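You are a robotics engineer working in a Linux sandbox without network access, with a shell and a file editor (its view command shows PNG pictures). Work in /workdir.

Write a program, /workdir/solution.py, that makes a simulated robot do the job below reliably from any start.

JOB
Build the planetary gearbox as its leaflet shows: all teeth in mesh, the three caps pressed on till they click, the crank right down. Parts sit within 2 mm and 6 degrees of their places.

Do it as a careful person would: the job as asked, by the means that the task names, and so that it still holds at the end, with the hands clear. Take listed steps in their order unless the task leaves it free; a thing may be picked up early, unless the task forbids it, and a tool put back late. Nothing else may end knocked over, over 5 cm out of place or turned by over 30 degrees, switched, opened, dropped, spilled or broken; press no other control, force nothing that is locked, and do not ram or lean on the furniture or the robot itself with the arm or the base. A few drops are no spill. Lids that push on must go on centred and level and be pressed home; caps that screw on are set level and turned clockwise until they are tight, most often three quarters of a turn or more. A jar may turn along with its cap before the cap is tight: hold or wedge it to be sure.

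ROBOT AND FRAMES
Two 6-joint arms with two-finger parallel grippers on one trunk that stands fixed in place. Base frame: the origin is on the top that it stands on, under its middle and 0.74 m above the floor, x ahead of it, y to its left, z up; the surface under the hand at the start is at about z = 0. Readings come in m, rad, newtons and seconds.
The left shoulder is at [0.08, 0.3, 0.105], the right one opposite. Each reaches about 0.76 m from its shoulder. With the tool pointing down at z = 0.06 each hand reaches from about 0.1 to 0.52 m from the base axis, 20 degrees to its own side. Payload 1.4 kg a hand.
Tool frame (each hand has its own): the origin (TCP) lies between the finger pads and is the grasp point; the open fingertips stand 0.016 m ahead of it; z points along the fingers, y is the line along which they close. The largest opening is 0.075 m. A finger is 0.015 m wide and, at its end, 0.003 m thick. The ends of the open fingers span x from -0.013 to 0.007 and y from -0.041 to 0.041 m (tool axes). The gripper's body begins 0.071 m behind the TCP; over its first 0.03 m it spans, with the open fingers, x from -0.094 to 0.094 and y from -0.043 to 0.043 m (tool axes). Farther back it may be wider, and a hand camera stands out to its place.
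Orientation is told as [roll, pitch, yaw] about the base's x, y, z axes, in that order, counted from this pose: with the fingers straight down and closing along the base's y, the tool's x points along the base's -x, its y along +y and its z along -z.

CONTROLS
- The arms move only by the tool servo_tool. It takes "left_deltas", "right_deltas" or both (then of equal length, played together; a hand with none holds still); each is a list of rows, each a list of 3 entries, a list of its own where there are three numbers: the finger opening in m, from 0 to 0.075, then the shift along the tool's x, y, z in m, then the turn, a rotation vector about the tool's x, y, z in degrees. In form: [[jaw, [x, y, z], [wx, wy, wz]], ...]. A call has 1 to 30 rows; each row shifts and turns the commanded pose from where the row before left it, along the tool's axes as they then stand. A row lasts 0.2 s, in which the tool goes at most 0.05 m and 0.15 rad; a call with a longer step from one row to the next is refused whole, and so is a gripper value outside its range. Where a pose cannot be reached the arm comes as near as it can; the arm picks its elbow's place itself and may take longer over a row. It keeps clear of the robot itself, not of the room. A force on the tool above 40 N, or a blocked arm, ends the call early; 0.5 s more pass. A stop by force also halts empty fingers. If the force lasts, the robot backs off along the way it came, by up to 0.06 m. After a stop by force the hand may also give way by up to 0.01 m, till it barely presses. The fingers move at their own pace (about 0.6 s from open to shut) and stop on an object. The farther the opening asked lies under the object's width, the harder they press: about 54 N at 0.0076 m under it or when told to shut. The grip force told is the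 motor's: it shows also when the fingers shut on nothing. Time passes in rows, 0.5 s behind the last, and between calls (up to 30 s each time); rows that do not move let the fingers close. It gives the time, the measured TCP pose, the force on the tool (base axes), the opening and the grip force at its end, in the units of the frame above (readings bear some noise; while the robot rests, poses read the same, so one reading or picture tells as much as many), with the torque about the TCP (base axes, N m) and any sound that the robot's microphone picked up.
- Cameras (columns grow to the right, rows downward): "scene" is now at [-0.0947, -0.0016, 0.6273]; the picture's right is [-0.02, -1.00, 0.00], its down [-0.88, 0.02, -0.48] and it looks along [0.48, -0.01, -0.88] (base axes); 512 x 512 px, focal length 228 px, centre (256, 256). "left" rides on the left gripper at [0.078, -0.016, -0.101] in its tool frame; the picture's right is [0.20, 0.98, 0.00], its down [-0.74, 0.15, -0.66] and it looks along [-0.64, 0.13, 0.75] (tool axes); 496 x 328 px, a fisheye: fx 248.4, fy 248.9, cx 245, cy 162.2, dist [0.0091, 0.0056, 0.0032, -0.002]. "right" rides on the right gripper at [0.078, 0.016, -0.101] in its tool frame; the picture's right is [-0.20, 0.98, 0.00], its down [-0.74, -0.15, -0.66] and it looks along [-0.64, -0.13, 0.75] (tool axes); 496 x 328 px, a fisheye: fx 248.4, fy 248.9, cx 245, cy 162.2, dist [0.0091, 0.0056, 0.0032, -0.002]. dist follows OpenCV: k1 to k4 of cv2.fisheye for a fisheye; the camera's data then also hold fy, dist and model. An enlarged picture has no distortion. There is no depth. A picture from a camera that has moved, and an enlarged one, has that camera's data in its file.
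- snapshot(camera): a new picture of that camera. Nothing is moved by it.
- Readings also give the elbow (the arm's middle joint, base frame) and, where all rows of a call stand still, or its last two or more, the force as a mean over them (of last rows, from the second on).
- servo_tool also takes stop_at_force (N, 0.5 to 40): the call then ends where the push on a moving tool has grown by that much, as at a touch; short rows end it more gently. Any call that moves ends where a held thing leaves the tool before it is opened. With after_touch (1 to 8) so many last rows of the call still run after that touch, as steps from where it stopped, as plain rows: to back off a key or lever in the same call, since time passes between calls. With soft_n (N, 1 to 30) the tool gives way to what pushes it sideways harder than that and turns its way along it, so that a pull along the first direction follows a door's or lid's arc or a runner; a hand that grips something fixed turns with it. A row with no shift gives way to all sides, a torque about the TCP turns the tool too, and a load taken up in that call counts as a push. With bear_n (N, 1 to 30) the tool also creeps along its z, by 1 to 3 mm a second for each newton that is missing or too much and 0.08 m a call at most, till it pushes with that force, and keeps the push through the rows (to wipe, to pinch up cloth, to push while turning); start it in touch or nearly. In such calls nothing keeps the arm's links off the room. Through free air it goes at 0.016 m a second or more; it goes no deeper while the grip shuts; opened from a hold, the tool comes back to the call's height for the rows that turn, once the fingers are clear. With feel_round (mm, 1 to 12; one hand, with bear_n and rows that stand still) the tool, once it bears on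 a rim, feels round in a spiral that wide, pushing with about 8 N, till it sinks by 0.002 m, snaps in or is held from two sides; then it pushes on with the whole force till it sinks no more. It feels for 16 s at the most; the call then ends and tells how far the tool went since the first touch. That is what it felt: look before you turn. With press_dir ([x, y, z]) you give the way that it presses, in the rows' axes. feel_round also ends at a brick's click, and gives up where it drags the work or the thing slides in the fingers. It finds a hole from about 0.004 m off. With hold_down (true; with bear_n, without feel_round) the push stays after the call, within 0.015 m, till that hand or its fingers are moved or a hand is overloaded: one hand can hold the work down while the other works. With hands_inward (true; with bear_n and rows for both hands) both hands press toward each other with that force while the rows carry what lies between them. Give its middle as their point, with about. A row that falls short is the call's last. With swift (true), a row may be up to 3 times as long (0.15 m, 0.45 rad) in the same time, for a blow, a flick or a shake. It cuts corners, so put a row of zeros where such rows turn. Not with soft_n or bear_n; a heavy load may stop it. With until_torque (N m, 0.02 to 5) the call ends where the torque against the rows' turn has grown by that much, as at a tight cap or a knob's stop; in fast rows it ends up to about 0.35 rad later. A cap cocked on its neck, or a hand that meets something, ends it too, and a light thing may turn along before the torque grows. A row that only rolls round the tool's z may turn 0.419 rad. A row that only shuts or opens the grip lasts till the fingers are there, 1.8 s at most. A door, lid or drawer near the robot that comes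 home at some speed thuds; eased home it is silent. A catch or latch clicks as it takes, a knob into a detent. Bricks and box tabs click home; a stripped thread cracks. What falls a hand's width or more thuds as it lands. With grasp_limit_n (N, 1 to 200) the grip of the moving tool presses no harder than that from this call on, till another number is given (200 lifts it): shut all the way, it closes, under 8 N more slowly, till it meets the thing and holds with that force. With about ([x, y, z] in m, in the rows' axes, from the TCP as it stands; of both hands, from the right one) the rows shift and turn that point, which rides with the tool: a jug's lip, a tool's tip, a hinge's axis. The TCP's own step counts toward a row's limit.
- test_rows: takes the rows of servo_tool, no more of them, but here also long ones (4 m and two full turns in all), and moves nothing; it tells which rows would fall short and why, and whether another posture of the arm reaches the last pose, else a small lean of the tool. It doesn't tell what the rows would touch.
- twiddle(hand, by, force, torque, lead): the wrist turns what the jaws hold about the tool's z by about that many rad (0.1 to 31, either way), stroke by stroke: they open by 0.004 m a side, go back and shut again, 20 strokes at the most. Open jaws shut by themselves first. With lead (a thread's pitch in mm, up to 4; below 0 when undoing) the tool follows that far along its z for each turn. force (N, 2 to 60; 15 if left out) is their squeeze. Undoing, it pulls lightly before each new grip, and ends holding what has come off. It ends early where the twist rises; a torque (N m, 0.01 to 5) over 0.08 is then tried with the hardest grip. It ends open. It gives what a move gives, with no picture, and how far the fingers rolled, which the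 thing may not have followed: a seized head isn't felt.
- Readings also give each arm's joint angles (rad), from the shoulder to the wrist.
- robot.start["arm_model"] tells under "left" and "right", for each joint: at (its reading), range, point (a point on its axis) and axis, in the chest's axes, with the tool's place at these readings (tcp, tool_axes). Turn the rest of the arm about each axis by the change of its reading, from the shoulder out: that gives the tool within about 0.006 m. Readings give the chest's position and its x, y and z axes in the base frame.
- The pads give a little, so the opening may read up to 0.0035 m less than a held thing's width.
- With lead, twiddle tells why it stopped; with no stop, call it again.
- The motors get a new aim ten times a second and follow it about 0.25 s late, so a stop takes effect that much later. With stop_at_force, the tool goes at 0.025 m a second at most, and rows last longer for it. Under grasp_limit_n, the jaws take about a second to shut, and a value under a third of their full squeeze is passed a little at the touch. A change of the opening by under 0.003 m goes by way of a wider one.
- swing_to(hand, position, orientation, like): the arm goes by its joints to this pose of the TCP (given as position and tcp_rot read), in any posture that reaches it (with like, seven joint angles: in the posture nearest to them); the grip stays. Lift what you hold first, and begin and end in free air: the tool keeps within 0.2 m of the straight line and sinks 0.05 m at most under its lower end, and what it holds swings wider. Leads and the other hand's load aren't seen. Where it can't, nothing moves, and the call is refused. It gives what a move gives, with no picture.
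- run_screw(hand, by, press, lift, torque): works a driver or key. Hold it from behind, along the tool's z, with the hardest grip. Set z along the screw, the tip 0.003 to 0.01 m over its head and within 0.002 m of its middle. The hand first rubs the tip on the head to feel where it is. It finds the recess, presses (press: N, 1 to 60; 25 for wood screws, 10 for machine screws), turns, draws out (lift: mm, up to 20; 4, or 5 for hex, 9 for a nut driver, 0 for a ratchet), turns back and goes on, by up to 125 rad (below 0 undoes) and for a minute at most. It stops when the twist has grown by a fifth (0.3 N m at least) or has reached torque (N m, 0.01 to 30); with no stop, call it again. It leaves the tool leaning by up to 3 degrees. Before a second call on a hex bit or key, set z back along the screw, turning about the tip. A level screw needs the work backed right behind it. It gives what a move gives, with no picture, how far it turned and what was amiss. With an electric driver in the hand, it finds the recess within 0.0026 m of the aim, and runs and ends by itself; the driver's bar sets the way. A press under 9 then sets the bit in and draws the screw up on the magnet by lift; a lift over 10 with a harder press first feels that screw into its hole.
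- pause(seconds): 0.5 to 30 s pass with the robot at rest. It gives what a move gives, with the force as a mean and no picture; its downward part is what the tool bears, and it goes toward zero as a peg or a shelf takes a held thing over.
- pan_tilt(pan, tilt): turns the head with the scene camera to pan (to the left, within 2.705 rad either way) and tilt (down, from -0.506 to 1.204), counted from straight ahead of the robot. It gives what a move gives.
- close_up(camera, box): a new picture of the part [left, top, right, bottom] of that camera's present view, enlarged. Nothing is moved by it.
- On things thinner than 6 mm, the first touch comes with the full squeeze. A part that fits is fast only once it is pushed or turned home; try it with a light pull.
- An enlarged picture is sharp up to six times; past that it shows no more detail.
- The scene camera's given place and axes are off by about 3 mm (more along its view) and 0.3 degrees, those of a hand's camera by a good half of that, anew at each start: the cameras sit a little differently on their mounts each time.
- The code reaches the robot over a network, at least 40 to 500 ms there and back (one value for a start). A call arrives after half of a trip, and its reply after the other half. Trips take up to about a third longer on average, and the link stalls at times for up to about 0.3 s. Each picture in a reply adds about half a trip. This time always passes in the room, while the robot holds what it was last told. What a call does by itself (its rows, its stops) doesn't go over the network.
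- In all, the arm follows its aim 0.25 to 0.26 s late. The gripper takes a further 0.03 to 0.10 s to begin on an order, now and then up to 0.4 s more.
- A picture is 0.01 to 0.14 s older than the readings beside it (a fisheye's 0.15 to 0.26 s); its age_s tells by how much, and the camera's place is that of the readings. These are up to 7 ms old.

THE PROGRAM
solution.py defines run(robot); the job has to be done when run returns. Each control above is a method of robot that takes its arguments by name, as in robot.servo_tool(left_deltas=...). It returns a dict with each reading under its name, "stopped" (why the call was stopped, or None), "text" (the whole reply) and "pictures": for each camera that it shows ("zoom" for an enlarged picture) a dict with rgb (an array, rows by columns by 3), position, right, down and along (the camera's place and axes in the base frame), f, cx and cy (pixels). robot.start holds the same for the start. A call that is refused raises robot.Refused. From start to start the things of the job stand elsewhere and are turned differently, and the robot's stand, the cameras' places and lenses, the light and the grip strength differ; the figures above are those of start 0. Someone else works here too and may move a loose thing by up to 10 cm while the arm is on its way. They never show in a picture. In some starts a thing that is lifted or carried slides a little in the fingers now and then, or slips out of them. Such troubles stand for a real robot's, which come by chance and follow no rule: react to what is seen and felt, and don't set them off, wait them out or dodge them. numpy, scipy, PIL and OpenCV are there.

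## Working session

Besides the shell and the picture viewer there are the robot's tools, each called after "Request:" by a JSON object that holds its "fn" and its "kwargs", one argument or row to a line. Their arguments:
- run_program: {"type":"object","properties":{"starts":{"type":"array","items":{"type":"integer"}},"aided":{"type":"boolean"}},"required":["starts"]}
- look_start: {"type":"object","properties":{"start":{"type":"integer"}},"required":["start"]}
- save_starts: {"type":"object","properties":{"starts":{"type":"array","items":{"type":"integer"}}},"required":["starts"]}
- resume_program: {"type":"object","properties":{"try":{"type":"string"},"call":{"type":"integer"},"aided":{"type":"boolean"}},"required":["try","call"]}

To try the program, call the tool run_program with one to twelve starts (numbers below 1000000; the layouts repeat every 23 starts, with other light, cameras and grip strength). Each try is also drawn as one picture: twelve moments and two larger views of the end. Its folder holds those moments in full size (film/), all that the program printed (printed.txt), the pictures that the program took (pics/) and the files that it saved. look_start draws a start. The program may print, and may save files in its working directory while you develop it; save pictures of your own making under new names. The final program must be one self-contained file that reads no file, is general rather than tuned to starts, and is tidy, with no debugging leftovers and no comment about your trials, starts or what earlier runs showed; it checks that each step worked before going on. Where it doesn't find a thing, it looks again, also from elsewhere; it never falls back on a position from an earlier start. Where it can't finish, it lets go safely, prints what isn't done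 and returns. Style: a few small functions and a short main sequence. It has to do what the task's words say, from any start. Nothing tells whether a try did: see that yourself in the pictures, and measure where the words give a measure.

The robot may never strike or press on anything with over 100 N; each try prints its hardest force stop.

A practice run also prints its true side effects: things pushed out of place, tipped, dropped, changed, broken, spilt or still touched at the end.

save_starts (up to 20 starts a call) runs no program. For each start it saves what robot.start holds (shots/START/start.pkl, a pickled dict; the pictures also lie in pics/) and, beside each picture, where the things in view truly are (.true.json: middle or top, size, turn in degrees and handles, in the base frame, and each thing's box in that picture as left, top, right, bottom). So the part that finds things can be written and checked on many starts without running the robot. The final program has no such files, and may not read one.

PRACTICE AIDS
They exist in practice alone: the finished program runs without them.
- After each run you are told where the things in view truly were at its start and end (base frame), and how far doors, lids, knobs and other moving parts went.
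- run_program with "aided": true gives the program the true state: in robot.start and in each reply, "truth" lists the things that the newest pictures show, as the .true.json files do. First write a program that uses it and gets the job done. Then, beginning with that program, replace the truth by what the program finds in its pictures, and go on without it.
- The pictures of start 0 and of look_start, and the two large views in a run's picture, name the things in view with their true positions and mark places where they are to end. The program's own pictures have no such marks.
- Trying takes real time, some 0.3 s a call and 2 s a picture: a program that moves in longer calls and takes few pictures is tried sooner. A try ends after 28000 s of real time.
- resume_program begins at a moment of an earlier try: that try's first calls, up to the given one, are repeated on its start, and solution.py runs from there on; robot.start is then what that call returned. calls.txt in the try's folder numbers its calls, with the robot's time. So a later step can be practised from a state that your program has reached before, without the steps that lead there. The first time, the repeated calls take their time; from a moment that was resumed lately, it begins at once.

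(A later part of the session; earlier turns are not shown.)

```bash
cd /workdir && ls src dev tools && wc -l src/*.py && cat src/10_geometry.py src/20_meshes.py src/25_kinds.py
```

```text
dev:
armchar.py
armchar2.py
bench_fit.py
char2.py
char2a.py
char3.py
collect.py
common.py
geo2.py
geo_base.py
geo_finger.py
geo_parts.py
j.py
kin.py
lag.py
log.py
reach.py
resume.py
run1.py
stitch.py
t1.py
t2.py
t3.py
t4.py
t5.py
t6.py
t7.py
vis.py

src:
10_geometry.py
20_meshes.py
25_kinds.py
30_vision.py
35_find.py
50_kinematics.py
55_arm.py
60_bench.py
65_steps.py
70_plan.py
80_take.py
85_place.py

tools:
brief.py
build.sh
mont.py
show.py
sub.py
   81 src/10_geometry.py
  155 src/20_meshes.py
   52 src/25_kinds.py
  100 src/30_vision.py
   90 src/35_find.py
   36 src/50_kinematics.py
  214 src/55_arm.py
  152 src/60_bench.py
   47 src/65_steps.py
  127 src/70_plan.py
   95 src/80_take.py
  123 src/85_place.py
 1272 total
"""Builds the planetary gearbox of the leaflet, steering each part home by the hand cameras."""
from collections import namedtuple
from itertools import islice

import cv2
import numpy as np
from numpy.linalg import inv, norm, solve
from scipy.spatial import KDTree
from scipy.spatial.transform import Rotation

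MM, DEG, TAU = 1e-3, np.pi / 180, 2 * np.pi
UP = np.array([0.0, 0.0, 1.0])


class Trouble(Exception):
    """A step did not go as planned."""


# ---------------------------------------------------------------- poses (4 x 4 matrices)

def frame(p=(0, 0, 0), R=np.eye(3)):
    T = np.eye(4)
    T[:3, :3], T[:3, 3] = R, p
    return T


def turn(vector):
    return frame(R=cv2.Rodrigues(np.array(vector, float))[0])


def rx(a):
    return turn((a, 0, 0))


def ry(a):
    return turn((0, a, 0))


def rz(a):
    return turn((0, 0, a))


def raised(T, height):
    return frame(height * UP) @ T


def apply(T, points):
    return np.asarray(points) @ T[:3, :3].T + T[:3, 3]


def twist(T):
    return np.r_[T[:3, 3], Rotation.from_matrix(T[:3, :3]).as_rotvec()]


def untwist(v):
    return frame(v[:3]) @ turn(v[3:])


def between(A, B):
    """Shift and turn from A to B, in the outer axes."""
    return np.r_[B[:3, 3] - A[:3, 3], twist(B @ inv(A))[3:]]


def moved(T, step):
    return frame(T[:3, 3] + step[:3], (turn(step[3:]) @ T)[:3, :3])


def tilt(T):
    return np.arccos(np.clip(T[2, 2], -1, 1))


def yaw(T):
    return np.arctan2(T[1, 0] - T[0, 1], T[0, 0] + T[1, 1])


def wrap(a, period=TAU):
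    return (a + period / 2) % period - period / 2


def unit(v):
    return v / (norm(v, axis=-1, keepdims=True) + 1e-18)
# ---------------------------------------------------------------- meshes

class Mesh:
    """A surface of quads, made of lofts: stacks of closed outlines with equally many corners."""

    def __init__(self, lofts, creases=True):
        quads, edges, nv, nq = [], [], 0, 0
        for m, n, _ in map(np.shape, lofts):
            v, q = nv + np.arange(m * n).reshape(m, n), nq + np.arange((m - 1) * n).reshape(m - 1, n)
            w = np.roll(v, -1, 1)
            quads.append(np.stack([v[:-1], w[:-1], w[1:], v[1:]], -1).reshape(-1, 4))
            edges.append(np.stack([v[1:-1], w[1:-1], q[:-1], q[1:]], -1).reshape(-1, 4))
            edges.append(np.stack([v[:-1], v[1:], q, np.roll(q, 1, 1)], -1).reshape(-1, 4))
            nv, nq = nv + v.size, nq + q.size
        self.vertices = np.vstack([L.reshape(-1, 3) for L in lofts])
        self.edges, self.quads = np.vstack(edges), self.vertices[np.vstack(quads)]
        across = np.cross(self.quads[:, 2] - self.quads[:, 0], self.quads[:, 3] - self.quads[:, 1])
        self.middles, self.normals, self.areas = self.quads.mean(1), unit(across), norm(across, axis=1)
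        self.sharp = creases & ((self.normals[self.edges[:, 2]] * self.normals[self.edges[:, 3]]).sum(1) < 0.6)

    def scatter(self, count):
        """Points spread over the surface."""
        chance = np.random.default_rng(0)
        a, b, c, d = chance.choice(self.quads, count, p=self.areas / self.areas.sum()).transpose(1, 0, 2)
        s, t = chance.random((2, count, 1))
        return (a + s * (b - a)) * (1 - t) + (d + s * (c - d)) * t

    def facing(self, T):
        """Which quads face the camera; T is the mesh's pose in the camera's axes."""
        return ((inv(T)[:3, 3] - self.middles) * self.normals).sum(1) > 0

    def hides(self, T, points):
        """Which of the points (camera axes) lie behind the mesh."""
        front = self.facing(T)
        quads, normals = apply(T, self.quads[front]), self.normals[front] @ T[:3, :3].T
        near = (points - 0.4 * MM * unit(points)).astype(np.float32)
        hidden = near @ normals.T.astype(np.float32) < np.float32((quads.mean(1) * normals).sum(1) - 0.03 * MM)
        for i in range(4):
            hidden &= near @ unit(np.cross(quads[:, i], quads[:, i - 1])).T.astype(np.float32) >= 0
        return hidden.any(1)

    def outline(self, pose, view, others=(), count=700):
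        """Points (mesh axes) on the edges that a view shows, their normals in the picture and their spacing."""
        T = view.inverse @ pose
        left, right = self.facing(T)[self.edges[:, 2:]].T
        ends = view.project(pose, self.vertices)[self.edges[:, :2]]
        inside = ((ends.max(1) > 0) & (ends.min(1) < len(view.rgb))).all(1) & view.covers(ends, -1500).all(1)
        shown = ((left != right) | (left & self.sharp)) & inside
        along = ends[shown, 1] - ends[shown, 0]
        way = np.r_[0, np.cumsum(norm(along, axis=1))]
        spacing = max(1.5, way[-1] / count)
        i, t = np.divmod(np.interp(np.arange(0.5, way[-1], spacing), way, np.arange(len(way))), 1)
        i = i.astype(int)
        first, last = self.vertices[self.edges[shown, :2][i].T]
        points, rim = first + t[:, None] * (last - first), (left != right)[shown][i]
        uv = view.project(pose, points)
        keep = view.covers(uv, 5)
        for mesh, where in [(self, pose), *others]:
            keep[keep] = ~mesh.hides(view.inverse @ where, apply(T, points[keep]))
        keep &= rim | (KDTree(uv[keep & rim]).query(uv)[0] > 3.5)
        return points[keep], unit(along[i[keep]])[:, ::-1] * (1, -1), spacing


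def arc(radius, first, last, count, at=(0, 0)):
    angles = np.linspace(first, last, count) * DEG
    return radius * np.c_[np.cos(angles), np.sin(angles)] + at


def loft(sections):
    """Sections are (outline, height), in millimetres."""
    return np.array([np.c_[xy, np.full(len(xy), z)] for xy, z in sections]) * MM


def lathe(profile, sides=48, at=(0, 0)):
    return loft([(arc(r, 0, 360, sides + 1, at)[:-1], z) for r, z in profile])


def solid(*sections):
    (bottom, low), (top, high) = sections[0], sections[-1]
    return loft([(0 * bottom + bottom.mean(0), low), *sections, (0 * top + top.mean(0), high)])


def mirrored(*half):
    return np.vstack([np.multiply(half, (1.0, -1.0)), half[::-1]])


def around(piece, count, first=0.0):
    return [apply(rz(first + k * TAU / count), piece) for k in range(count)]


def teeth(count, full, thin, low):
    full, thin = mirrored(*full), mirrored(*thin)
    return around(solid((thin, low), (full, low + 1.85), (full, low + 12.15), (thin, low + 14)), count)


def base_mesh():
    plate = np.vstack([arc(14.1, 0, 90, 9, (57.9, 57.9)) @ rz(-k * TAU / 4)[:2, :2] for k in range(4)])
    seat = lathe([(15, 8.5), (14.45, 8.5), (14.45, 11.3), (11.45, 11.3), (11.45, 8.5), (11, 8.5)])
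    post = lathe([(9, 8.5), (8, 8.5), (8, 16), (5, 16), (5, 30), (4.33, 31), (3.4, 31), (3.4, 43.6), (2.43, 45),
                  (0, 45)], 24, (33.75, 0))
    ledge, wall, lip = (mirrored((a, 9), (b, 9)) for a, b in ((55.9, 62.4), (62.4, 67), (63.95, 67)))
    return Mesh([solid((plate, 2.1), (plate, 8.5)), seat, *around(post, 3, TAU / 4),
                 *around(solid((ledge, 8.5), (ledge, 16)), 3, -TAU / 4),
                 *around(solid((wall, 8.5), (wall, 19.8), (lip, 22.1)), 3, -TAU / 4)])


def bearing_mesh():
    return Mesh([lathe([(5, 0), (11, 0), (11, 7), (9.3, 7), (9.3, 6.95), (6.04, 6.95), (6.04, 7), (3.97, 7), (3.97, 0),
                        (5, 0)])])


def ring_mesh():
    return Mesh([lathe([(57, 0), (62, 0), (62, 14), (55.84, 14), (55.84, 0), (57, 0)], 84),
                 *teeth(42, [(51.15, 0.93), (55.8, 3.39)], [(52.3, 0.34), (55.8, 1.3)], 0)])


def planet_mesh():
    return Mesh([lathe([(7, 0), (15.63, 0), (15.63, 14), (5.8, 14), (5.8, 0), (7, 0)], 30),
                 *teeth(15, [(15.3, 2), (18.15, 2.03), (20.95, 0.58)], [(15.3, 0.66), (17.35, 0.63), (19.65, 0.22)], 0)])


def sun_mesh():
    return Mesh([lathe([(0, 0), (2.7, 0), (3.7, 1), (3.7, 6.8), (11.88, 6.8), (11.88, 20.8), (9, 20.8), (9, 40.7),
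                        (8, 42.1), (0, 42.1)], 36),
                 lathe([(7.1, 42.1), (6.94, 42.1), (6.94, 52), (5.44, 54), (0, 54)], 6),
                 *teeth(12, [(11.6, 1.76), (14.46, 2.01), (17.24, 0.54)], [(11.6, 0.6), (14, 0.58), (15.97, 0.19)], 6.8)])


def carrier_mesh():
    third = np.vstack([arc(9, 0, 180, 13, (0, 51.9)), arc(18, 120, 180, 9)])
    shape = np.vstack([third @ rz(-k * TAU / 3)[:2, :2] for k in range(3)])
    return Mesh([solid((shape, 0), (shape, 4.5)), lathe([(10, 4.5), (9.45, 4.5), (9.45, 0)]),
                 *around(lathe([(4.5, 4.5), (3.8, 4.5), (3.8, 0)], 24, (33.75, 0)), 3, TAU / 4)])


def cap_mesh():
    return Mesh([lathe([(0, 9.5), (3.85, 9.5), (3.85, 0), (8, 0), (8, 13), (0, 13)])])


def crank_mesh():
    shape = np.vstack([arc(9, -85.2, 85.2, 17, (48, 0)), arc(13, 85.2, 274.8, 25)])
    return Mesh([solid((shape, 0), (shape, 9.4)), lathe([(8, 9.4), (7.5, 9.4), (7.5, 0)], 6),
                 lathe([(6.65, 9.4), (7.94, 30.1), (6.56, 32.3), (0, 32.3)], 32, (48, 0))])


# Sections of a finger in the tool's axes (mm): z, front, back, inner face, outer face in front and at the back.
FINGER = np.array([[-71, 6.5, -80, 4, 25, 15], [-43.3, 6.5, -55.7, 2.66, 21.24, 12], [-9.7, 6.6, -26.4, 0.6, 7.23, 6.5],
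                   [13.7, 6.6, -5.5, -0.14, 3.29, 2.8], [15.2, 6.6, -3.75, 0.05, 2.65, 2.4],
                   [15.7, 4.15, -2.85, 0.26, 1.8, 1.8]])


def finger_mesh(gap):
    one = solid(*[(np.array([(back, inner), (front, inner), (front, thick), (back, thin)]) + (0, gap / 2 / MM), z)
                  for z, front, back, inner, thick, thin in FINGER])
    return Mesh([one, one[:, ::-1] * (1, -1, 1)], creases=False)
# ---------------------------------------------------------------- kinds of part

# Where the pads meet a part (mm), the heading of the hand, how far the tips reach past that point, and the width.
Pinch = namedtuple("Pinch", "point heading depth width")


def pinches(point, count, depth, width, headings=(0,), first=0.0):
    angles = first + np.arange(count) * TAU / count
    return [Pinch(apply(rz(a), point), a + h * DEG, depth, width) for a in angles for h in headings]


class Kind:
    """Shape and colour of a part, how often it repeats in a turn, and where it may be held."""

    def __init__(self, name, mesh, colour, repeats, holds, most_tilt=90, peg=0.0, rest_tilt=0.0):
        self.name, self.mesh, self.colour, self.repeats, self.holds = name, mesh, colour, repeats, holds
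        self.most_tilt, self.peg, self.rest_tilt = most_tilt, peg, rest_tilt
        self.points = self.painted = mesh.scatter(2500)
        self.middle = self.points.mean(0)
        self.radius = norm(self.points - self.middle, axis=1).max()

    def spins(self, step):
        """Turns about its axis that look different."""
        if not self.repeats:
            return [0.0]
        return np.linspace(0, TAU / self.repeats, max(3, round(TAU / self.repeats / step)), endpoint=False)


BASE = Kind("base", base_mesh(), "dark", 1, [], 0)
BEARING = Kind("bearing", bearing_mesh(), "red", 0, pinches((0, 0, 5.3), 24, 1.9, 22), peg=18 * MM)
RING = Kind("ring gear", ring_mesh(), "pale", 42, pinches((56.6, 0, 9.5), 21, 4.5, 10.8, (90, -90), TAU / 84), 30)
PLANET = Kind("planet gear", planet_mesh(), "orange", 15, pinches((0, 0, 10.5), 30, 3.5, 41.5, (90,)))
SUN = Kind("sun gear", sun_mesh(), "yellow", 6, pinches((0, 0, 37), 36, 5, 18), 110, rest_tilt=28 * DEG)
CARRIER = Kind("carrier", carrier_mesh(), "pale", 3, pinches((0, 27, 2.3), 3, 2.6, 18, (90, -90)), 50, 19 * MM)
CAP = Kind("cap", cap_mesh(), "red", 0, pinches((0, 0, 8.5), 24, 4.5, 16), 180)
CRANK = Kind("crank", crank_mesh(), "blue", 1, pinches((0, 0, 5.3), 2, 3.3, 26), 180)
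BEARING.painted = lathe([(r, 7) for r in np.linspace(6.5, 9.3, 6)], 120).reshape(-1, 3)


class Part:
    """A part where it was last seen. Its floor is the height on which it is known to lie flat, if any."""

    def __init__(self, kind, pose, floor=None):
        self.kind, self.pose, self.floor = kind, pose, floor

    @property
    def points(self):
        return apply(self.pose, self.kind.points)

    @property
    def middle(self):
        return apply(self.pose, self.kind.middle)
```

```bash
cd /workdir && cat src/30_vision.py src/35_find.py
```

```text
# ---------------------------------------------------------------- fitting meshes to pictures

Fit = namedtuple("Fit", "pose score length")


def camera_pose(picture):
    axes = np.c_[picture["right"], picture["down"], picture["along"]]
    return frame(picture["position"], Rotation.from_matrix(axes).as_matrix())


def hues(rgb):
    """Logarithms of red over green and of green over blue."""
    return -np.diff(np.log(rgb + np.float32(4)), axis=-1)


class View:
    """A picture without distortion, with its camera's pose and colour cast."""

    def __init__(self, picture, pose, cast=0.0):
        self.rgb, self.pose, self.cast = picture["rgb"].astype(np.float32), pose, cast
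        self.f, self.centre = picture["f"], np.array([picture["cx"], picture["cy"]]) - 0.5

    @property
    def inverse(self):
        return inv(self.pose)

    def pixels(self, seen):
        return self.centre + self.f * seen[..., :2] / np.maximum(seen[..., 2:], MM)

    def project(self, pose, points):
        return self.pixels(apply(self.inverse @ pose, points))

    def covers(self, uv, margin=0):
        return ((uv >= margin) & (uv <= len(self.rgb) - 1 - margin)).all(-1)

    def sample(self, uv):
        return cv2.remap(self.rgb, uv.astype(np.float32), None, cv2.INTER_CUBIC, borderMode=cv2.BORDER_REPLICATE)

    def edges_near(self, uv, normals, reach):
        """Offsets along the normals and weights of the three clearest colour steps near each pixel."""
        steps = np.arange(-reach - 2, reach + 2.1, 0.5)
        line, aside = uv[:, None] + steps[:, None] * normals[:, None], normals[:, None, ::-1] * (1, -1)
        colour = sum(self.sample(line + k * aside) for k in (-1, 0, 1))
        slope = norm(colour[:, 4:] + colour[:, 3:-1] - colour[:, 1:-3] - colour[:, :-4], axis=2) / 9
        a, b, c = slope[:, :-2], slope[:, 1:-1], slope[:, 2:]
        peaks = b * ((b >= a) & (b > c) & (b > 3) & (b > 0.25 * b.max(1, keepdims=True)))
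        offsets = steps[3:-3] + 0.25 * (a - c) / np.minimum(a - 2 * b + c, -1e-3)
        best = np.argsort(-peaks, 1)[:, :3]
        weights = np.minimum(peaks / 15, 1) * (peaks / (peaks.max(1, keepdims=True) + 1e-6))**0.8
        return np.take_along_axis(offsets, best, 1), np.take_along_axis(weights, best, 1)


class Match:
    """A mesh's edges in one view, paired with the colour steps near them."""

    def __init__(self, view, pose, points, normals, reach):
        self.view, self.points, self.normals, self.uv = view, points, normals, view.project(pose, points)
        self.offsets, self.weights = view.edges_near(self.uv, normals, reach)

    def equations(self, pose, spread):
        """For each point: its motion with the pose, how many pixels it is off, and its weight."""
        T = self.view.inverse @ pose
        seen = apply(T, self.points)
        misses = self.offsets - ((self.view.pixels(seen) - self.uv) * self.normals).sum(1, keepdims=True)
        weights = self.weights * np.maximum(1 - (misses / spread)**2, 0)**2
        slant = (self.normals * seen[:, :2]).sum(1) / seen[:, 2]
        shift = self.view.f / seen[:, 2:] * np.c_[self.normals, -slant] @ T[:3, :3]
        return np.c_[shift, np.cross(self.points, shift), misses[np.arange(len(seen)), weights.argmax(1)], weights.max(1)]


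def fit(mesh, guess, views, others=(), reaches=(10, 5, 3, 2), doubt=(0.02, 0.02, 0.02, 0.2, 0.2, 0.2)):
    """The pose near the guess at which the mesh's edges lie on those in the views, and how well (0 to 1)."""
    pose, prior = guess, np.diag(1 / np.square(doubt))
    for k, reach in enumerate(reaches):
        if k % 2 == 0:
            outlines = [(view, *mesh.outline(pose, view, others)) for view in views]
        matches = [Match(view, pose, points, normals, reach) for view, points, normals, _ in outlines if len(points) > 15]
        if not matches:
            return Fit(guess, 0.0, 1e3)
        for spread in reach * np.array([1.8, 1.4, 1.1, 0.9, 0.75]):
            rows = np.vstack([match.equations(pose, spread) for match in matches])
            J, miss, weight = rows[:, :6], rows[:, 6], rows[:, 7] / spread**2
            step = solve(J.T * weight @ J + prior, J.T @ (weight * miss) + prior @ twist(inv(pose) @ guess))
            pose = pose @ untwist(step)
    return Fit(pose, rows[:, 7].mean(), sum(len(points) * spacing for _, points, _, spacing in outlines))


def slide(mesh, guess, view, others, distance):
    """The guess shifted across the view, by up to a distance, to where most of its edges meet colour steps."""
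    points, normals, _ = mesh.outline(guess, view, others, 400)
    depth = (view.inverse @ guess)[2, 3]
    cell = max(2.0, view.f * distance / depth / 20)
    size = int(len(view.rgb) / cell)
    small = cv2.resize(view.rgb, (size, size), interpolation=cv2.INTER_AREA)
    slopes = np.stack([cv2.Sobel(small, -1, 1, 0), cv2.Sobel(small, -1, 0, 1)], -1)
    slopes = np.pad(slopes / np.sqrt((slopes**2).sum((2, 3), keepdims=True) + 60**2), [(21, 21)] * 2 + [(0, 0)] * 2)
    shifts = np.mgrid[-20:21, -20:21].reshape(2, -1).T
    cells = (view.project(guess, points) * size / len(view.rgb)).astype(int) + 21 + shifts[:, None]
    votes = (np.einsum("spcd,pd->spc", slopes[cells[..., 1], cells[..., 0]], np.float32(normals))**2).sum((1, 2))
    return frame(view.pose[:3, :2] @ shifts[votes.argmax()] * cell * depth / view.f) @ guess
# ---------------------------------------------------------------- finding parts

LIT_WOOD, SHADED_WOOD = np.array([0.185, 0.31]), np.array([0.22, 0.37])
TABLE_CORNER, TABLE_SIZE = np.array([-0.1, -0.78]), (700, 1360)


def colour_cast(rgb, wood=LIT_WOOD):
    """A camera's colour cast, from the wood of the table in one of its pictures."""
    found, hue = hues(rgb[::3, ::3]).reshape(-1, 2), wood
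    for radius in (0.2, 0.15, 0.1, 0.1):
        hue = np.median(np.vstack([hue, found[norm(found - hue, axis=1) < radius]]), axis=0)
    return hue - wood


class Plan:
    """A view laid onto the table's plane, one cell a millimetre."""

    def __init__(self, view):
        self.view = view
        cells = np.dstack([*np.indices(TABLE_SIZE), np.zeros(TABLE_SIZE)]) * MM + (*TABLE_CORNER, 0)
        uv = view.project(frame(), cells)
        rgb = cv2.GaussianBlur(view.sample(uv).clip(0), None, 0.6)
        a, b = (hues(rgb) - view.cast).transpose(2, 0, 1)
        self.seen = view.covers(uv) & (rgb.sum(2) > 3)
        wood = (abs(a - 0.2) < 0.09) & (abs(b - 0.37) < 0.2) & self.seen
        grey, light = (abs(a) < 0.11) & (abs(b) < 0.18), rgb[..., 1] / np.median(np.r_[150, rgb[wood, 1]])
        self.masks = {"wood": wood, "dark": grey & (light < 0.7), "pale": grey & (light > 0.6),
                      "red": (a > 0.5) & (b < 0.6 * a), "orange": (a > 0.35) & (b > 0.6 * a) & (b < 2 * a),
                      "yellow": (b > 0.7) & (b > 2.6 * a), "blue": (a < -0.15) & (b < -0.2)}

    def blobs(self, kind):
        """Patches of a kind's colour and about its size: where they are, and the mask around them."""
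        cell = kind.radius / 12
        _, labels, boxes, _ = cv2.connectedComponentsWithStats(np.uint8(self.masks[kind.colour] & self.seen))
        mask = np.float32(boxes[:, 2:4].max(1) * MM < 4.4 * kind.radius)[labels]
        mask = np.pad(cv2.resize(mask, None, fx=MM / cell, fy=MM / cell, interpolation=cv2.INTER_AREA), 46)
        apart = np.hypot(*np.mgrid[-24:25, -24:25])
        kernel = np.exp(-((apart - 11) / 2.5)**2 if kind is RING else -(apart / 12)**2)
        swell = cv2.filter2D(mask, -1, kernel / kernel.sum())
        peaks = np.argwhere((swell > 0.04) & (swell == cv2.dilate(swell, np.ones((13, 13)))))
        return [(TABLE_CORNER + (np.array([i, j]) - 45.5) * cell, mask[i - 28:i + 29, j - 28:j + 29]) for i, j in peaks]


def attitudes(kind):
    """Ways in which a part may lie, the upright ones first."""
    upright = [rz(a) for a in kind.spins(10 * DEG)]
    tilts = [t * DEG for t in (15, 30, 50, 70, 90, 110, 135, 160) if t <= kind.most_tilt]
    toppled = [rz(a) @ rx(t) @ rz(s - a) for t in tilts for a in np.arange(18) * TAU / 18 for s in kind.spins(20 * DEG)]
    return upright, toppled + [R @ rx(np.pi) for R in upright if kind.most_tilt == 180]


def shadow(points, eye):
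    """Where the rays from a camera through the points meet the table."""
    return eye[:2] + (points[:, :2] - eye[:2]) * (eye[2] / (eye[2] - points[:, 2:]))


def cover(kind, attitude, floor, eye, spot, mask):
    """How well a part's silhouette can be shifted to cover a blob (0 to 1), and the pose at which it does."""
    cell = kind.radius / 12
    pose = raised(attitude, floor - (kind.points @ attitude[2, :3]).min())
    points = apply(pose, kind.painted)
    middle = points.mean(0)
    shift = spot + (eye[:2] - spot) * middle[2] / eye[2] - middle[:2]
    shape = np.zeros((45, 45), np.float32)
    shape[tuple(((shadow(points + (*shift, 0), eye) - spot) / cell + 22.5).astype(int).clip(0, 44).T)] = 1
    shared = cv2.matchTemplate(mask, shape, cv2.TM_CCORR)
    nearby = cv2.matchTemplate(mask, cv2.dilate(shape, None, iterations=3), cv2.TM_CCORR)
    _, share, _, (j, i) = cv2.minMaxLoc(shared / (shape.sum() + nearby - shared))
    return share, frame((*(shift + cell * np.array([i - 6, j - 6])), 0)) @ pose


def surest_first(fits):
    return sorted(fits, key=lambda f: (0.45 - f.score) * f.length)


def find(kind, plan, others=(), floor=0.0):
    """Every part of a kind that a view shows, the surest first. Upright ones are believed sooner."""
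    found, eye, (upright, toppled) = [], plan.view.pose[:3, 3], attitudes(kind)
    for blob in plan.blobs(kind):
        fits = []
        for group, lean, favour in ((upright, 0.03, 0.1), (toppled, 0.3, 0)):
            covers = sorted((cover(kind, R, floor + up, eye, *blob) for R in group
                             for up in ((0, 15 * MM) if len(group) < 4 else (0,))), key=lambda c: -c[0])
            for share, guess in [c for c in covers[:10] if c[0] > 0.45]:
                pose, score, length = fit(kind.mesh, guess, [plan.view], others, doubt=(0.01, 0.01, 0.01, lean, lean, 0.3))
                fits.append(Fit(pose, score + favour, length * share))
            if not covers or covers[0][0] < 0.3 or kind is not CAP and any(f.score > 0.76 for f in fits):
                break
        found += [best for best in surest_first(fits)[:1] if best.score > 0.53]
    return surest_first(found)
```

```bash
cd /workdir && cat src/50_kinematics.py src/55_arm.py
```

```text
# ---------------------------------------------------------------- arm kinematics

UPPER_ARM, FOREARM, FOREARM_BEND, WRIST = 0.264, 0.25224, 0.2402, 0.074
SHOULDER_OUT, SHOULDER_UP = 0.02, 0.105
FINGERS_DOWN = ry(np.pi)
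WRIST_TO_TOOL = FINGERS_DOWN @ frame((0.044, 0, 0.166))
LOWEST = np.array([-2.55, -1.5, 0.42, -1.51, -1.5, -2.03])
HIGHEST = np.array([2.55, 2.03, 3.02, 1.51, 1.5, 2.03])


def forward(foot, q):
    """Tool pose for the joint angles heading, shoulder, elbow, wrist pitch, wrist roll and spin."""
    fore, pitch = q[1] + q[2] - FOREARM_BEND, q[1] + q[2] + q[3] - np.pi
    out = SHOULDER_OUT + UPPER_ARM * np.sin(q[1]) + FOREARM * np.sin(fore) - WRIST * np.sin(pitch)
    up = SHOULDER_UP + UPPER_ARM * np.cos(q[1]) + FOREARM * np.cos(fore) - WRIST * np.cos(pitch)
    return frame(foot) @ rz(q[0]) @ frame((out, 0, up)) @ ry(pitch) @ rx(q[4]) @ rz(q[5]) @ WRIST_TO_TOOL


def backward(foot, T):
    """Joint angles for a tool pose; beyond reach the arm comes out straight."""
    W = T @ inv(WRIST_TO_TOOL)
    x, y, z = W[:3, 3] - foot
    heading = np.arctan2(y, x)
    R = rz(-heading) @ W
    pitch, roll, spin = np.arctan2(R[0, 2], R[2, 2]), -np.arcsin(R[1, 2]), np.arctan2(R[1, 0], R[1, 1])
    out, up = np.hypot(x, y) - SHOULDER_OUT + WRIST * np.sin(pitch), z - SHOULDER_UP + WRIST * np.cos(pitch)
    bend = np.arccos(np.clip((out**2 + up**2 - UPPER_ARM**2 - FOREARM**2) / (2 * UPPER_ARM * FOREARM), -1, 1))
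    shoulder = np.arctan2(out, up) - np.arctan2(FOREARM * np.sin(bend), UPPER_ARM + FOREARM * np.cos(bend))
    elbow = bend + FOREARM_BEND
    return np.array([heading, shoulder, elbow, pitch + np.pi - shoulder - elbow, roll, spin])


def jacobian(foot, q, point):
    """How a point that rides on the tool shifts and turns with each joint."""
    T = forward(foot, q)
    return np.array([between(frame(point), forward(foot, q + d) @ inv(T) @ frame(point)) for d in 1e-5 * np.eye(6)]).T / 1e-5
# ---------------------------------------------------------------- moving an arm

OPEN, TRAVEL_HEIGHT = 0.075, 0.1
SLIDING_LAG = np.array([4, 10, 8, 4.5, 6, 6]) * 1e-3
STICKING_LAG = np.array([7, 14, 13, 8, 9, 9]) * 1e-3
STIFFNESS = np.array([80, 80, 80, 10, 10, 10])


def clearance(tool, width, opening, points):
    """How far the fingers, moving between two openings, and the gripper's body stay from the points."""
    x, y, z = apply(inv(tool), points).T / MM
    front, back, inner, outer = (np.interp(z, FINGER[:, 0], FINGER[:, k]) for k in (1, 2, 3, 4))
    fingers = [x - front, 0.74 * (back - x), width / 2 / MM + inner - abs(y), abs(y) - opening / 2 / MM - outer,
               6 * (z - 15.7)]
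    body = [abs(x) - 94, abs(y) - 55, z + 71]
    return np.max(fingers, 0).min(initial=99) * MM, np.max(body, 0).min(initial=99) * MM


def overhead(tool):
    return raised(tool, max(0, TRAVEL_HEIGHT - tool[2, 3]))


def eased(*counts):
    """Shares of a way that begins and ends slowly, in more steps than any of the counts."""
    return np.sin(np.linspace(0, TAU / 4, int(max(1, *counts)) + 2)[1:])**2


class Arm:
    """One arm with its hand camera. It learns the offsets of its joints' readings and of their aims."""

    def __init__(self, robot, side):
        self.robot, self.side, self.sign = robot, side, 1 if side == "left" else -1
        self.foot, self.offset, self.bias = np.array([0.06, 0.3 * self.sign, 0]), np.zeros(6), np.zeros(6)
        self.note(robot.start)
        self.aim, self.swaying, self.jaw, self.lens = self.q, False, OPEN, robot.start["pictures"][side]
        self.mount, self.cast = inv(self.tool) @ camera_pose(self.lens), colour_cast(self.lens["rgb"], SHADED_WOOD)
        J = self.motion(self.tool[:3, 3]) / np.repeat([6 * MM, 0.05], 3)[:, None]
        self.first_doubt = self.doubt = inv(J.T @ J + np.eye(6) / 0.05**2)

    @property
    def tool(self):
        return forward(self.foot, self.q + self.offset)

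    def note(self, reply):
        angles = np.delete(reply[self.side + "_joint angles"], 2) - (0, 0, 0, 0, TAU / 4, 0)
        self.q = angles * (-self.sign, 1, 1, 1, self.sign, self.sign)
        self.gap, self.reply = reply[self.side + "_finger_gap"], reply

    def motion(self, point):
        return jacobian(self.foot, self.q + self.offset, point)

    def solve(self, tool):
        return backward(self.foot, tool) - self.offset

    def joints(self, tool):
        """Joint readings for a tool pose, with the fingers leaning outward if the reach asks for it."""
        axis = unit(np.cross(tool[:3, 3] - self.foot, UP))
        for lean in np.arange(0, 45) * DEG:
            q = self.solve(moved(tool, np.r_[0, 0, 0, lean * axis]))
            if q[2] > LOWEST[2] and q[3] < HIGHEST[3]:
                break
        return q.clip(LOWEST, HIGHEST)

    def rows(self, path):
        poses = [forward(self.foot, q) for q in path]
        steps = [twist(inv(A) @ B) for A, B in zip(poses, poses[1:])]
        return [[float(self.jaw), s[:3].tolist(), (s[3:] / DEG).tolist()] for s in steps]

    def reaches(self, tool):
        """Whether the robot's own body leaves room for a pose, and a little to spare."""
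        if tool is None or tool[0, 3] > 0.18 and norm(tool[:2, 3] - self.foot[:2]) > 0.19:
            return True
        first, last = self.polar(self.tool), self.polar(overhead(tool))
        there = self.route([first, *(np.r_[w[0], 0.25, w[2:]] for w in (first, last)), last])
        there = [there[int(k)] for k in np.linspace(0, len(there) - 1, 12)]
        spare = [frame(6 * MM * (d - UP / 2)) @ tool for d in (unit(self.foot - tool[:3, 3]), unit(-tool[:3, 3]))]
        rows = self.rows([self.aim, *there, *map(self.joints, spare)])
        return "fall short" not in self.robot.test_rows(**{self.side + "_deltas": rows})["text"]

    def play(self, aims, **options):
        """Sends the joints through a series of aims."""
        rows = []
        for a, b in zip([self.aim, *aims], aims):
            step = between(forward(self.foot, a), forward(self.foot, b))
            count = int(max(norm(step[:3]) / 0.045, norm(step[3:]) / 0.14)) + 2
            rows += self.rows(np.linspace(a, b, count))
        self.aim, self.swaying = aims[-1], True
        for k in range(0, len(rows), 30):
            self.note(self.robot.servo_tool(**{self.side + "_deltas": rows[k:k + 30]}, **options))
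            if self.reply["stopped"] or "out of reach" in self.reply["text"]:
                self.aim, self.bias = self.q, np.zeros(6)
                raise Trouble(f"the {self.side} arm stopped: {self.reply['stopped'] or 'out of reach'}")

    def follow(self, path, free=True):
        """Goes through a series of joint angles, each joint's aim leading by what its friction holds back."""
        start, path = self.q, np.array(path)
        way = ((path - np.vstack([[start] * 3, path])[:-3]) / 2e-3).clip(-1, 1)
        lag = (way[-1] * (self.aim - self.bias - start)).clip(SLIDING_LAG, STICKING_LAG)
        self.play([*(path + self.bias + way * lag), path[-1] + self.bias + way[-1] * lag])
        if free:
            self.bias = self.bias + 0.2 * (self.aim - self.q - way[-1] * SLIDING_LAG - self.bias) * (abs(self.q - start) > 8e-3)

    def move(self, goal, pace=0.015, free=True):
        step = between(self.tool, goal)
        self.follow([self.joints(moved(self.tool, step * t)) for t in eased(norm(step[:3]) / pace, norm(step[3:]) / 0.1)], free)

    def settle(self, goal, tolerance):
        """Moves to a pose and corrects until the readings are within the tolerance."""
        for _ in range(5):
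            self.move(goal)
            if norm(between(self.tool, goal)[:3]) < tolerance:
                break

    def trim_wrist(self, change, tolerance):
        """Turns the wrist's joints by small angles, each with a run-up and again till it lands within its tolerance."""
        target, way = self.q + np.r_[0, 0, 0, change], np.r_[0, 0, 0, np.sign(change)]
        lead = way * SLIDING_LAG
        for _ in range(4):
            off = abs(target - self.q) > np.r_[1, 1, 1, tolerance]
            if not (off * way).any():
                break
            back = -way * (STICKING_LAG + 8e-3)
            self.play([target + self.bias + off * d for d in (back, back, 0, lead, lead)])
            lead = lead + 0.5 * off * (target - self.q)

    def dip(self, point, depth):
        """Lowers a point of the tool by the shoulder alone, so that friction keeps the other joints where they are."""
        change = -depth / self.motion(point)[2, 1] * np.eye(6)[1]
        self.follow([self.q + t * change for t in eased(depth / (2 * MM))], free=False)

    def bear(self, point, force, wiggle=0.0):
        """Presses straight down at a point of the tool, rocking the wrist if asked, and eases off again."""
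        rest, give = self.q + self.bias, -force * self.motion(point)[2] / STIFFNESS
        rocking = [wiggle * np.array([0, 0, 0, np.sin(a), np.cos(a), 2 * np.sin(0.7 * a)]) for a in range(18 if wiggle else 2)]
        self.play([rest + t * give for t in eased(force / 4)] + [rest + give + r for r in rocking])
        note("bear", np.zeros(6), self)
        self.play([self.q + self.bias + (1 - t) * (self.aim - self.bias - self.q) for t in eased(force / 8)])

    def rise(self):
        if self.tool[2, 3] < TRAVEL_HEIGHT - 5 * MM:
            self.move(overhead(self.tool))

    def polar(self, tool):
        """Bearing, distance and height of a pose from the foot, with the hand's lean and spin."""
        x, y, z = tool[:3, 3] - self.foot
        hand = rz(-np.arctan2(y, x)) @ tool @ FINGERS_DOWN
        return np.r_[np.arctan2(y, x), np.hypot(x, y), z, twist(hand @ rz(-yaw(hand)))[3:], yaw(hand)]

    def route(self, stations):
        """Joint angles along a way through some polar poses."""
        paces = (0.1, 0.03, 0.03, 0.1, 0.1, 0.1, 0.1)
        way = [a + t * (b - a) for a, b in zip(stations, stations[1:]) for t in eased(*abs(b - a) / paces)]
        return [self.joints(frame(self.foot) @ rz(w[0]) @ frame((w[1], 0, w[2])) @ turn(w[3:6]) @ rz(w[6]) @ FINGERS_DOWN)
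                for w in way]

    def sweep(self, goal, obstacles):
        """Swings round the foot to a pose, at a distance that clears the obstacles; long swings are made drawn in."""
        first, last = self.polar(self.tool), self.polar(goal)
        ways = [[first, *(np.r_[w[0], reach, w[2:]] for w in (first, last)), last] for reach in (0.2, 0.25, 0.3)]
        options = []
        short = abs(last[0] - first[0]) < 0.7 and (min(first[1], last[1]) > 0.18 or abs(last[6] - first[6]) < 0.4)
        for path in map(self.route, [[first, last]] + ways if short else ways):
            room = np.array([min(clearance(forward(self.foot, q + self.offset), 0, self.jaw, obstacles)) for q in path])
            options.append((np.square((min(0.02, room[0], room[-1]) - room).clip(0)).sum(), path))
            if options[-1][0] == 0:
                break
        self.follow(min(options, key=lambda option: option[0])[1])

    def set_jaw(self, opening):
        self.jaw = np.clip(opening, 0, OPEN)
        self.play([self.q + self.bias] * 3)

    def picture(self, points, margin):
        """An enlarged picture of the points from the hand camera."""
        seen = apply(inv(self.tool @ self.mount), points)
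        angle = np.arctan2(norm(seen[:, :2], axis=1), seen[:, 2])[:, None]
        uv = self.lens["f"] * angle * unit(seen[:, :2]) + (self.lens["cx"], self.lens["cy"])
        limit = np.array(self.lens["rgb"].shape[1::-1])
        low, high = uv.min(0).clip(0, limit), uv.max(0).clip(0, limit)
        half = np.clip(max(high - low) / 2 + self.lens["f"] * margin / norm(seen.mean(0)), 38, 125)
        middle = ((low + high) / 2).clip(half, limit - half)
        if self.swaying:
            self.note(self.robot.pause(seconds=0.5))
            self.swaying = False
        return self.robot.close_up(camera=self.side, box=np.r_[middle - half, middle + half].tolist())["pictures"]["zoom"]

    def look(self, points, margin):
        return View(self.picture(points, margin), self.tool @ self.mount, self.cast)

    def fingers(self):
        return finger_mesh(self.gap), self.tool

    def find_own_fingers(self):
        """Corrects the camera's place on the hand by where it sees the fingers."""
        mesh, tool = self.fingers()
        view = self.look(apply(tool, mesh.vertices[mesh.vertices[:, 2] > -0.02]), 12 * MM)
        found = fit(mesh, slide(mesh, tool, view, (), 8 * MM), [view], (), (14, 8, 5, 3, 2), np.repeat([3e-3, 3e-4], 3))
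        if found.score > 0.4:
            self.mount = inv(found.pose) @ view.pose
        return found.score > 0.4

    def level_by(self, part):
        """Learns joint offsets from a part just seen that is known to lie flat; gives the correction of all just seen."""
        before = self.tool
        miss = np.r_[part.floor - part.pose[2, 3], np.cross(part.pose[:3, 2], UP)[:2]]
        noise = np.diag(np.square([8 * MM if part.floor else MM, *[0.35 * MM / part.kind.radius] * 2]))
        H, doubt = self.motion(part.pose[:3, 3])[2:5], self.doubt + 0.03 * self.first_doubt
        trust = inv(H @ doubt @ H.T + noise)
        if miss @ trust @ miss < 50:
            gain = doubt @ H.T @ trust
            self.offset, doubt = self.offset + gain @ miss, 0.97 * (doubt - gain @ H @ doubt)
        self.doubt = doubt
        return self.tool @ inv(before)
```

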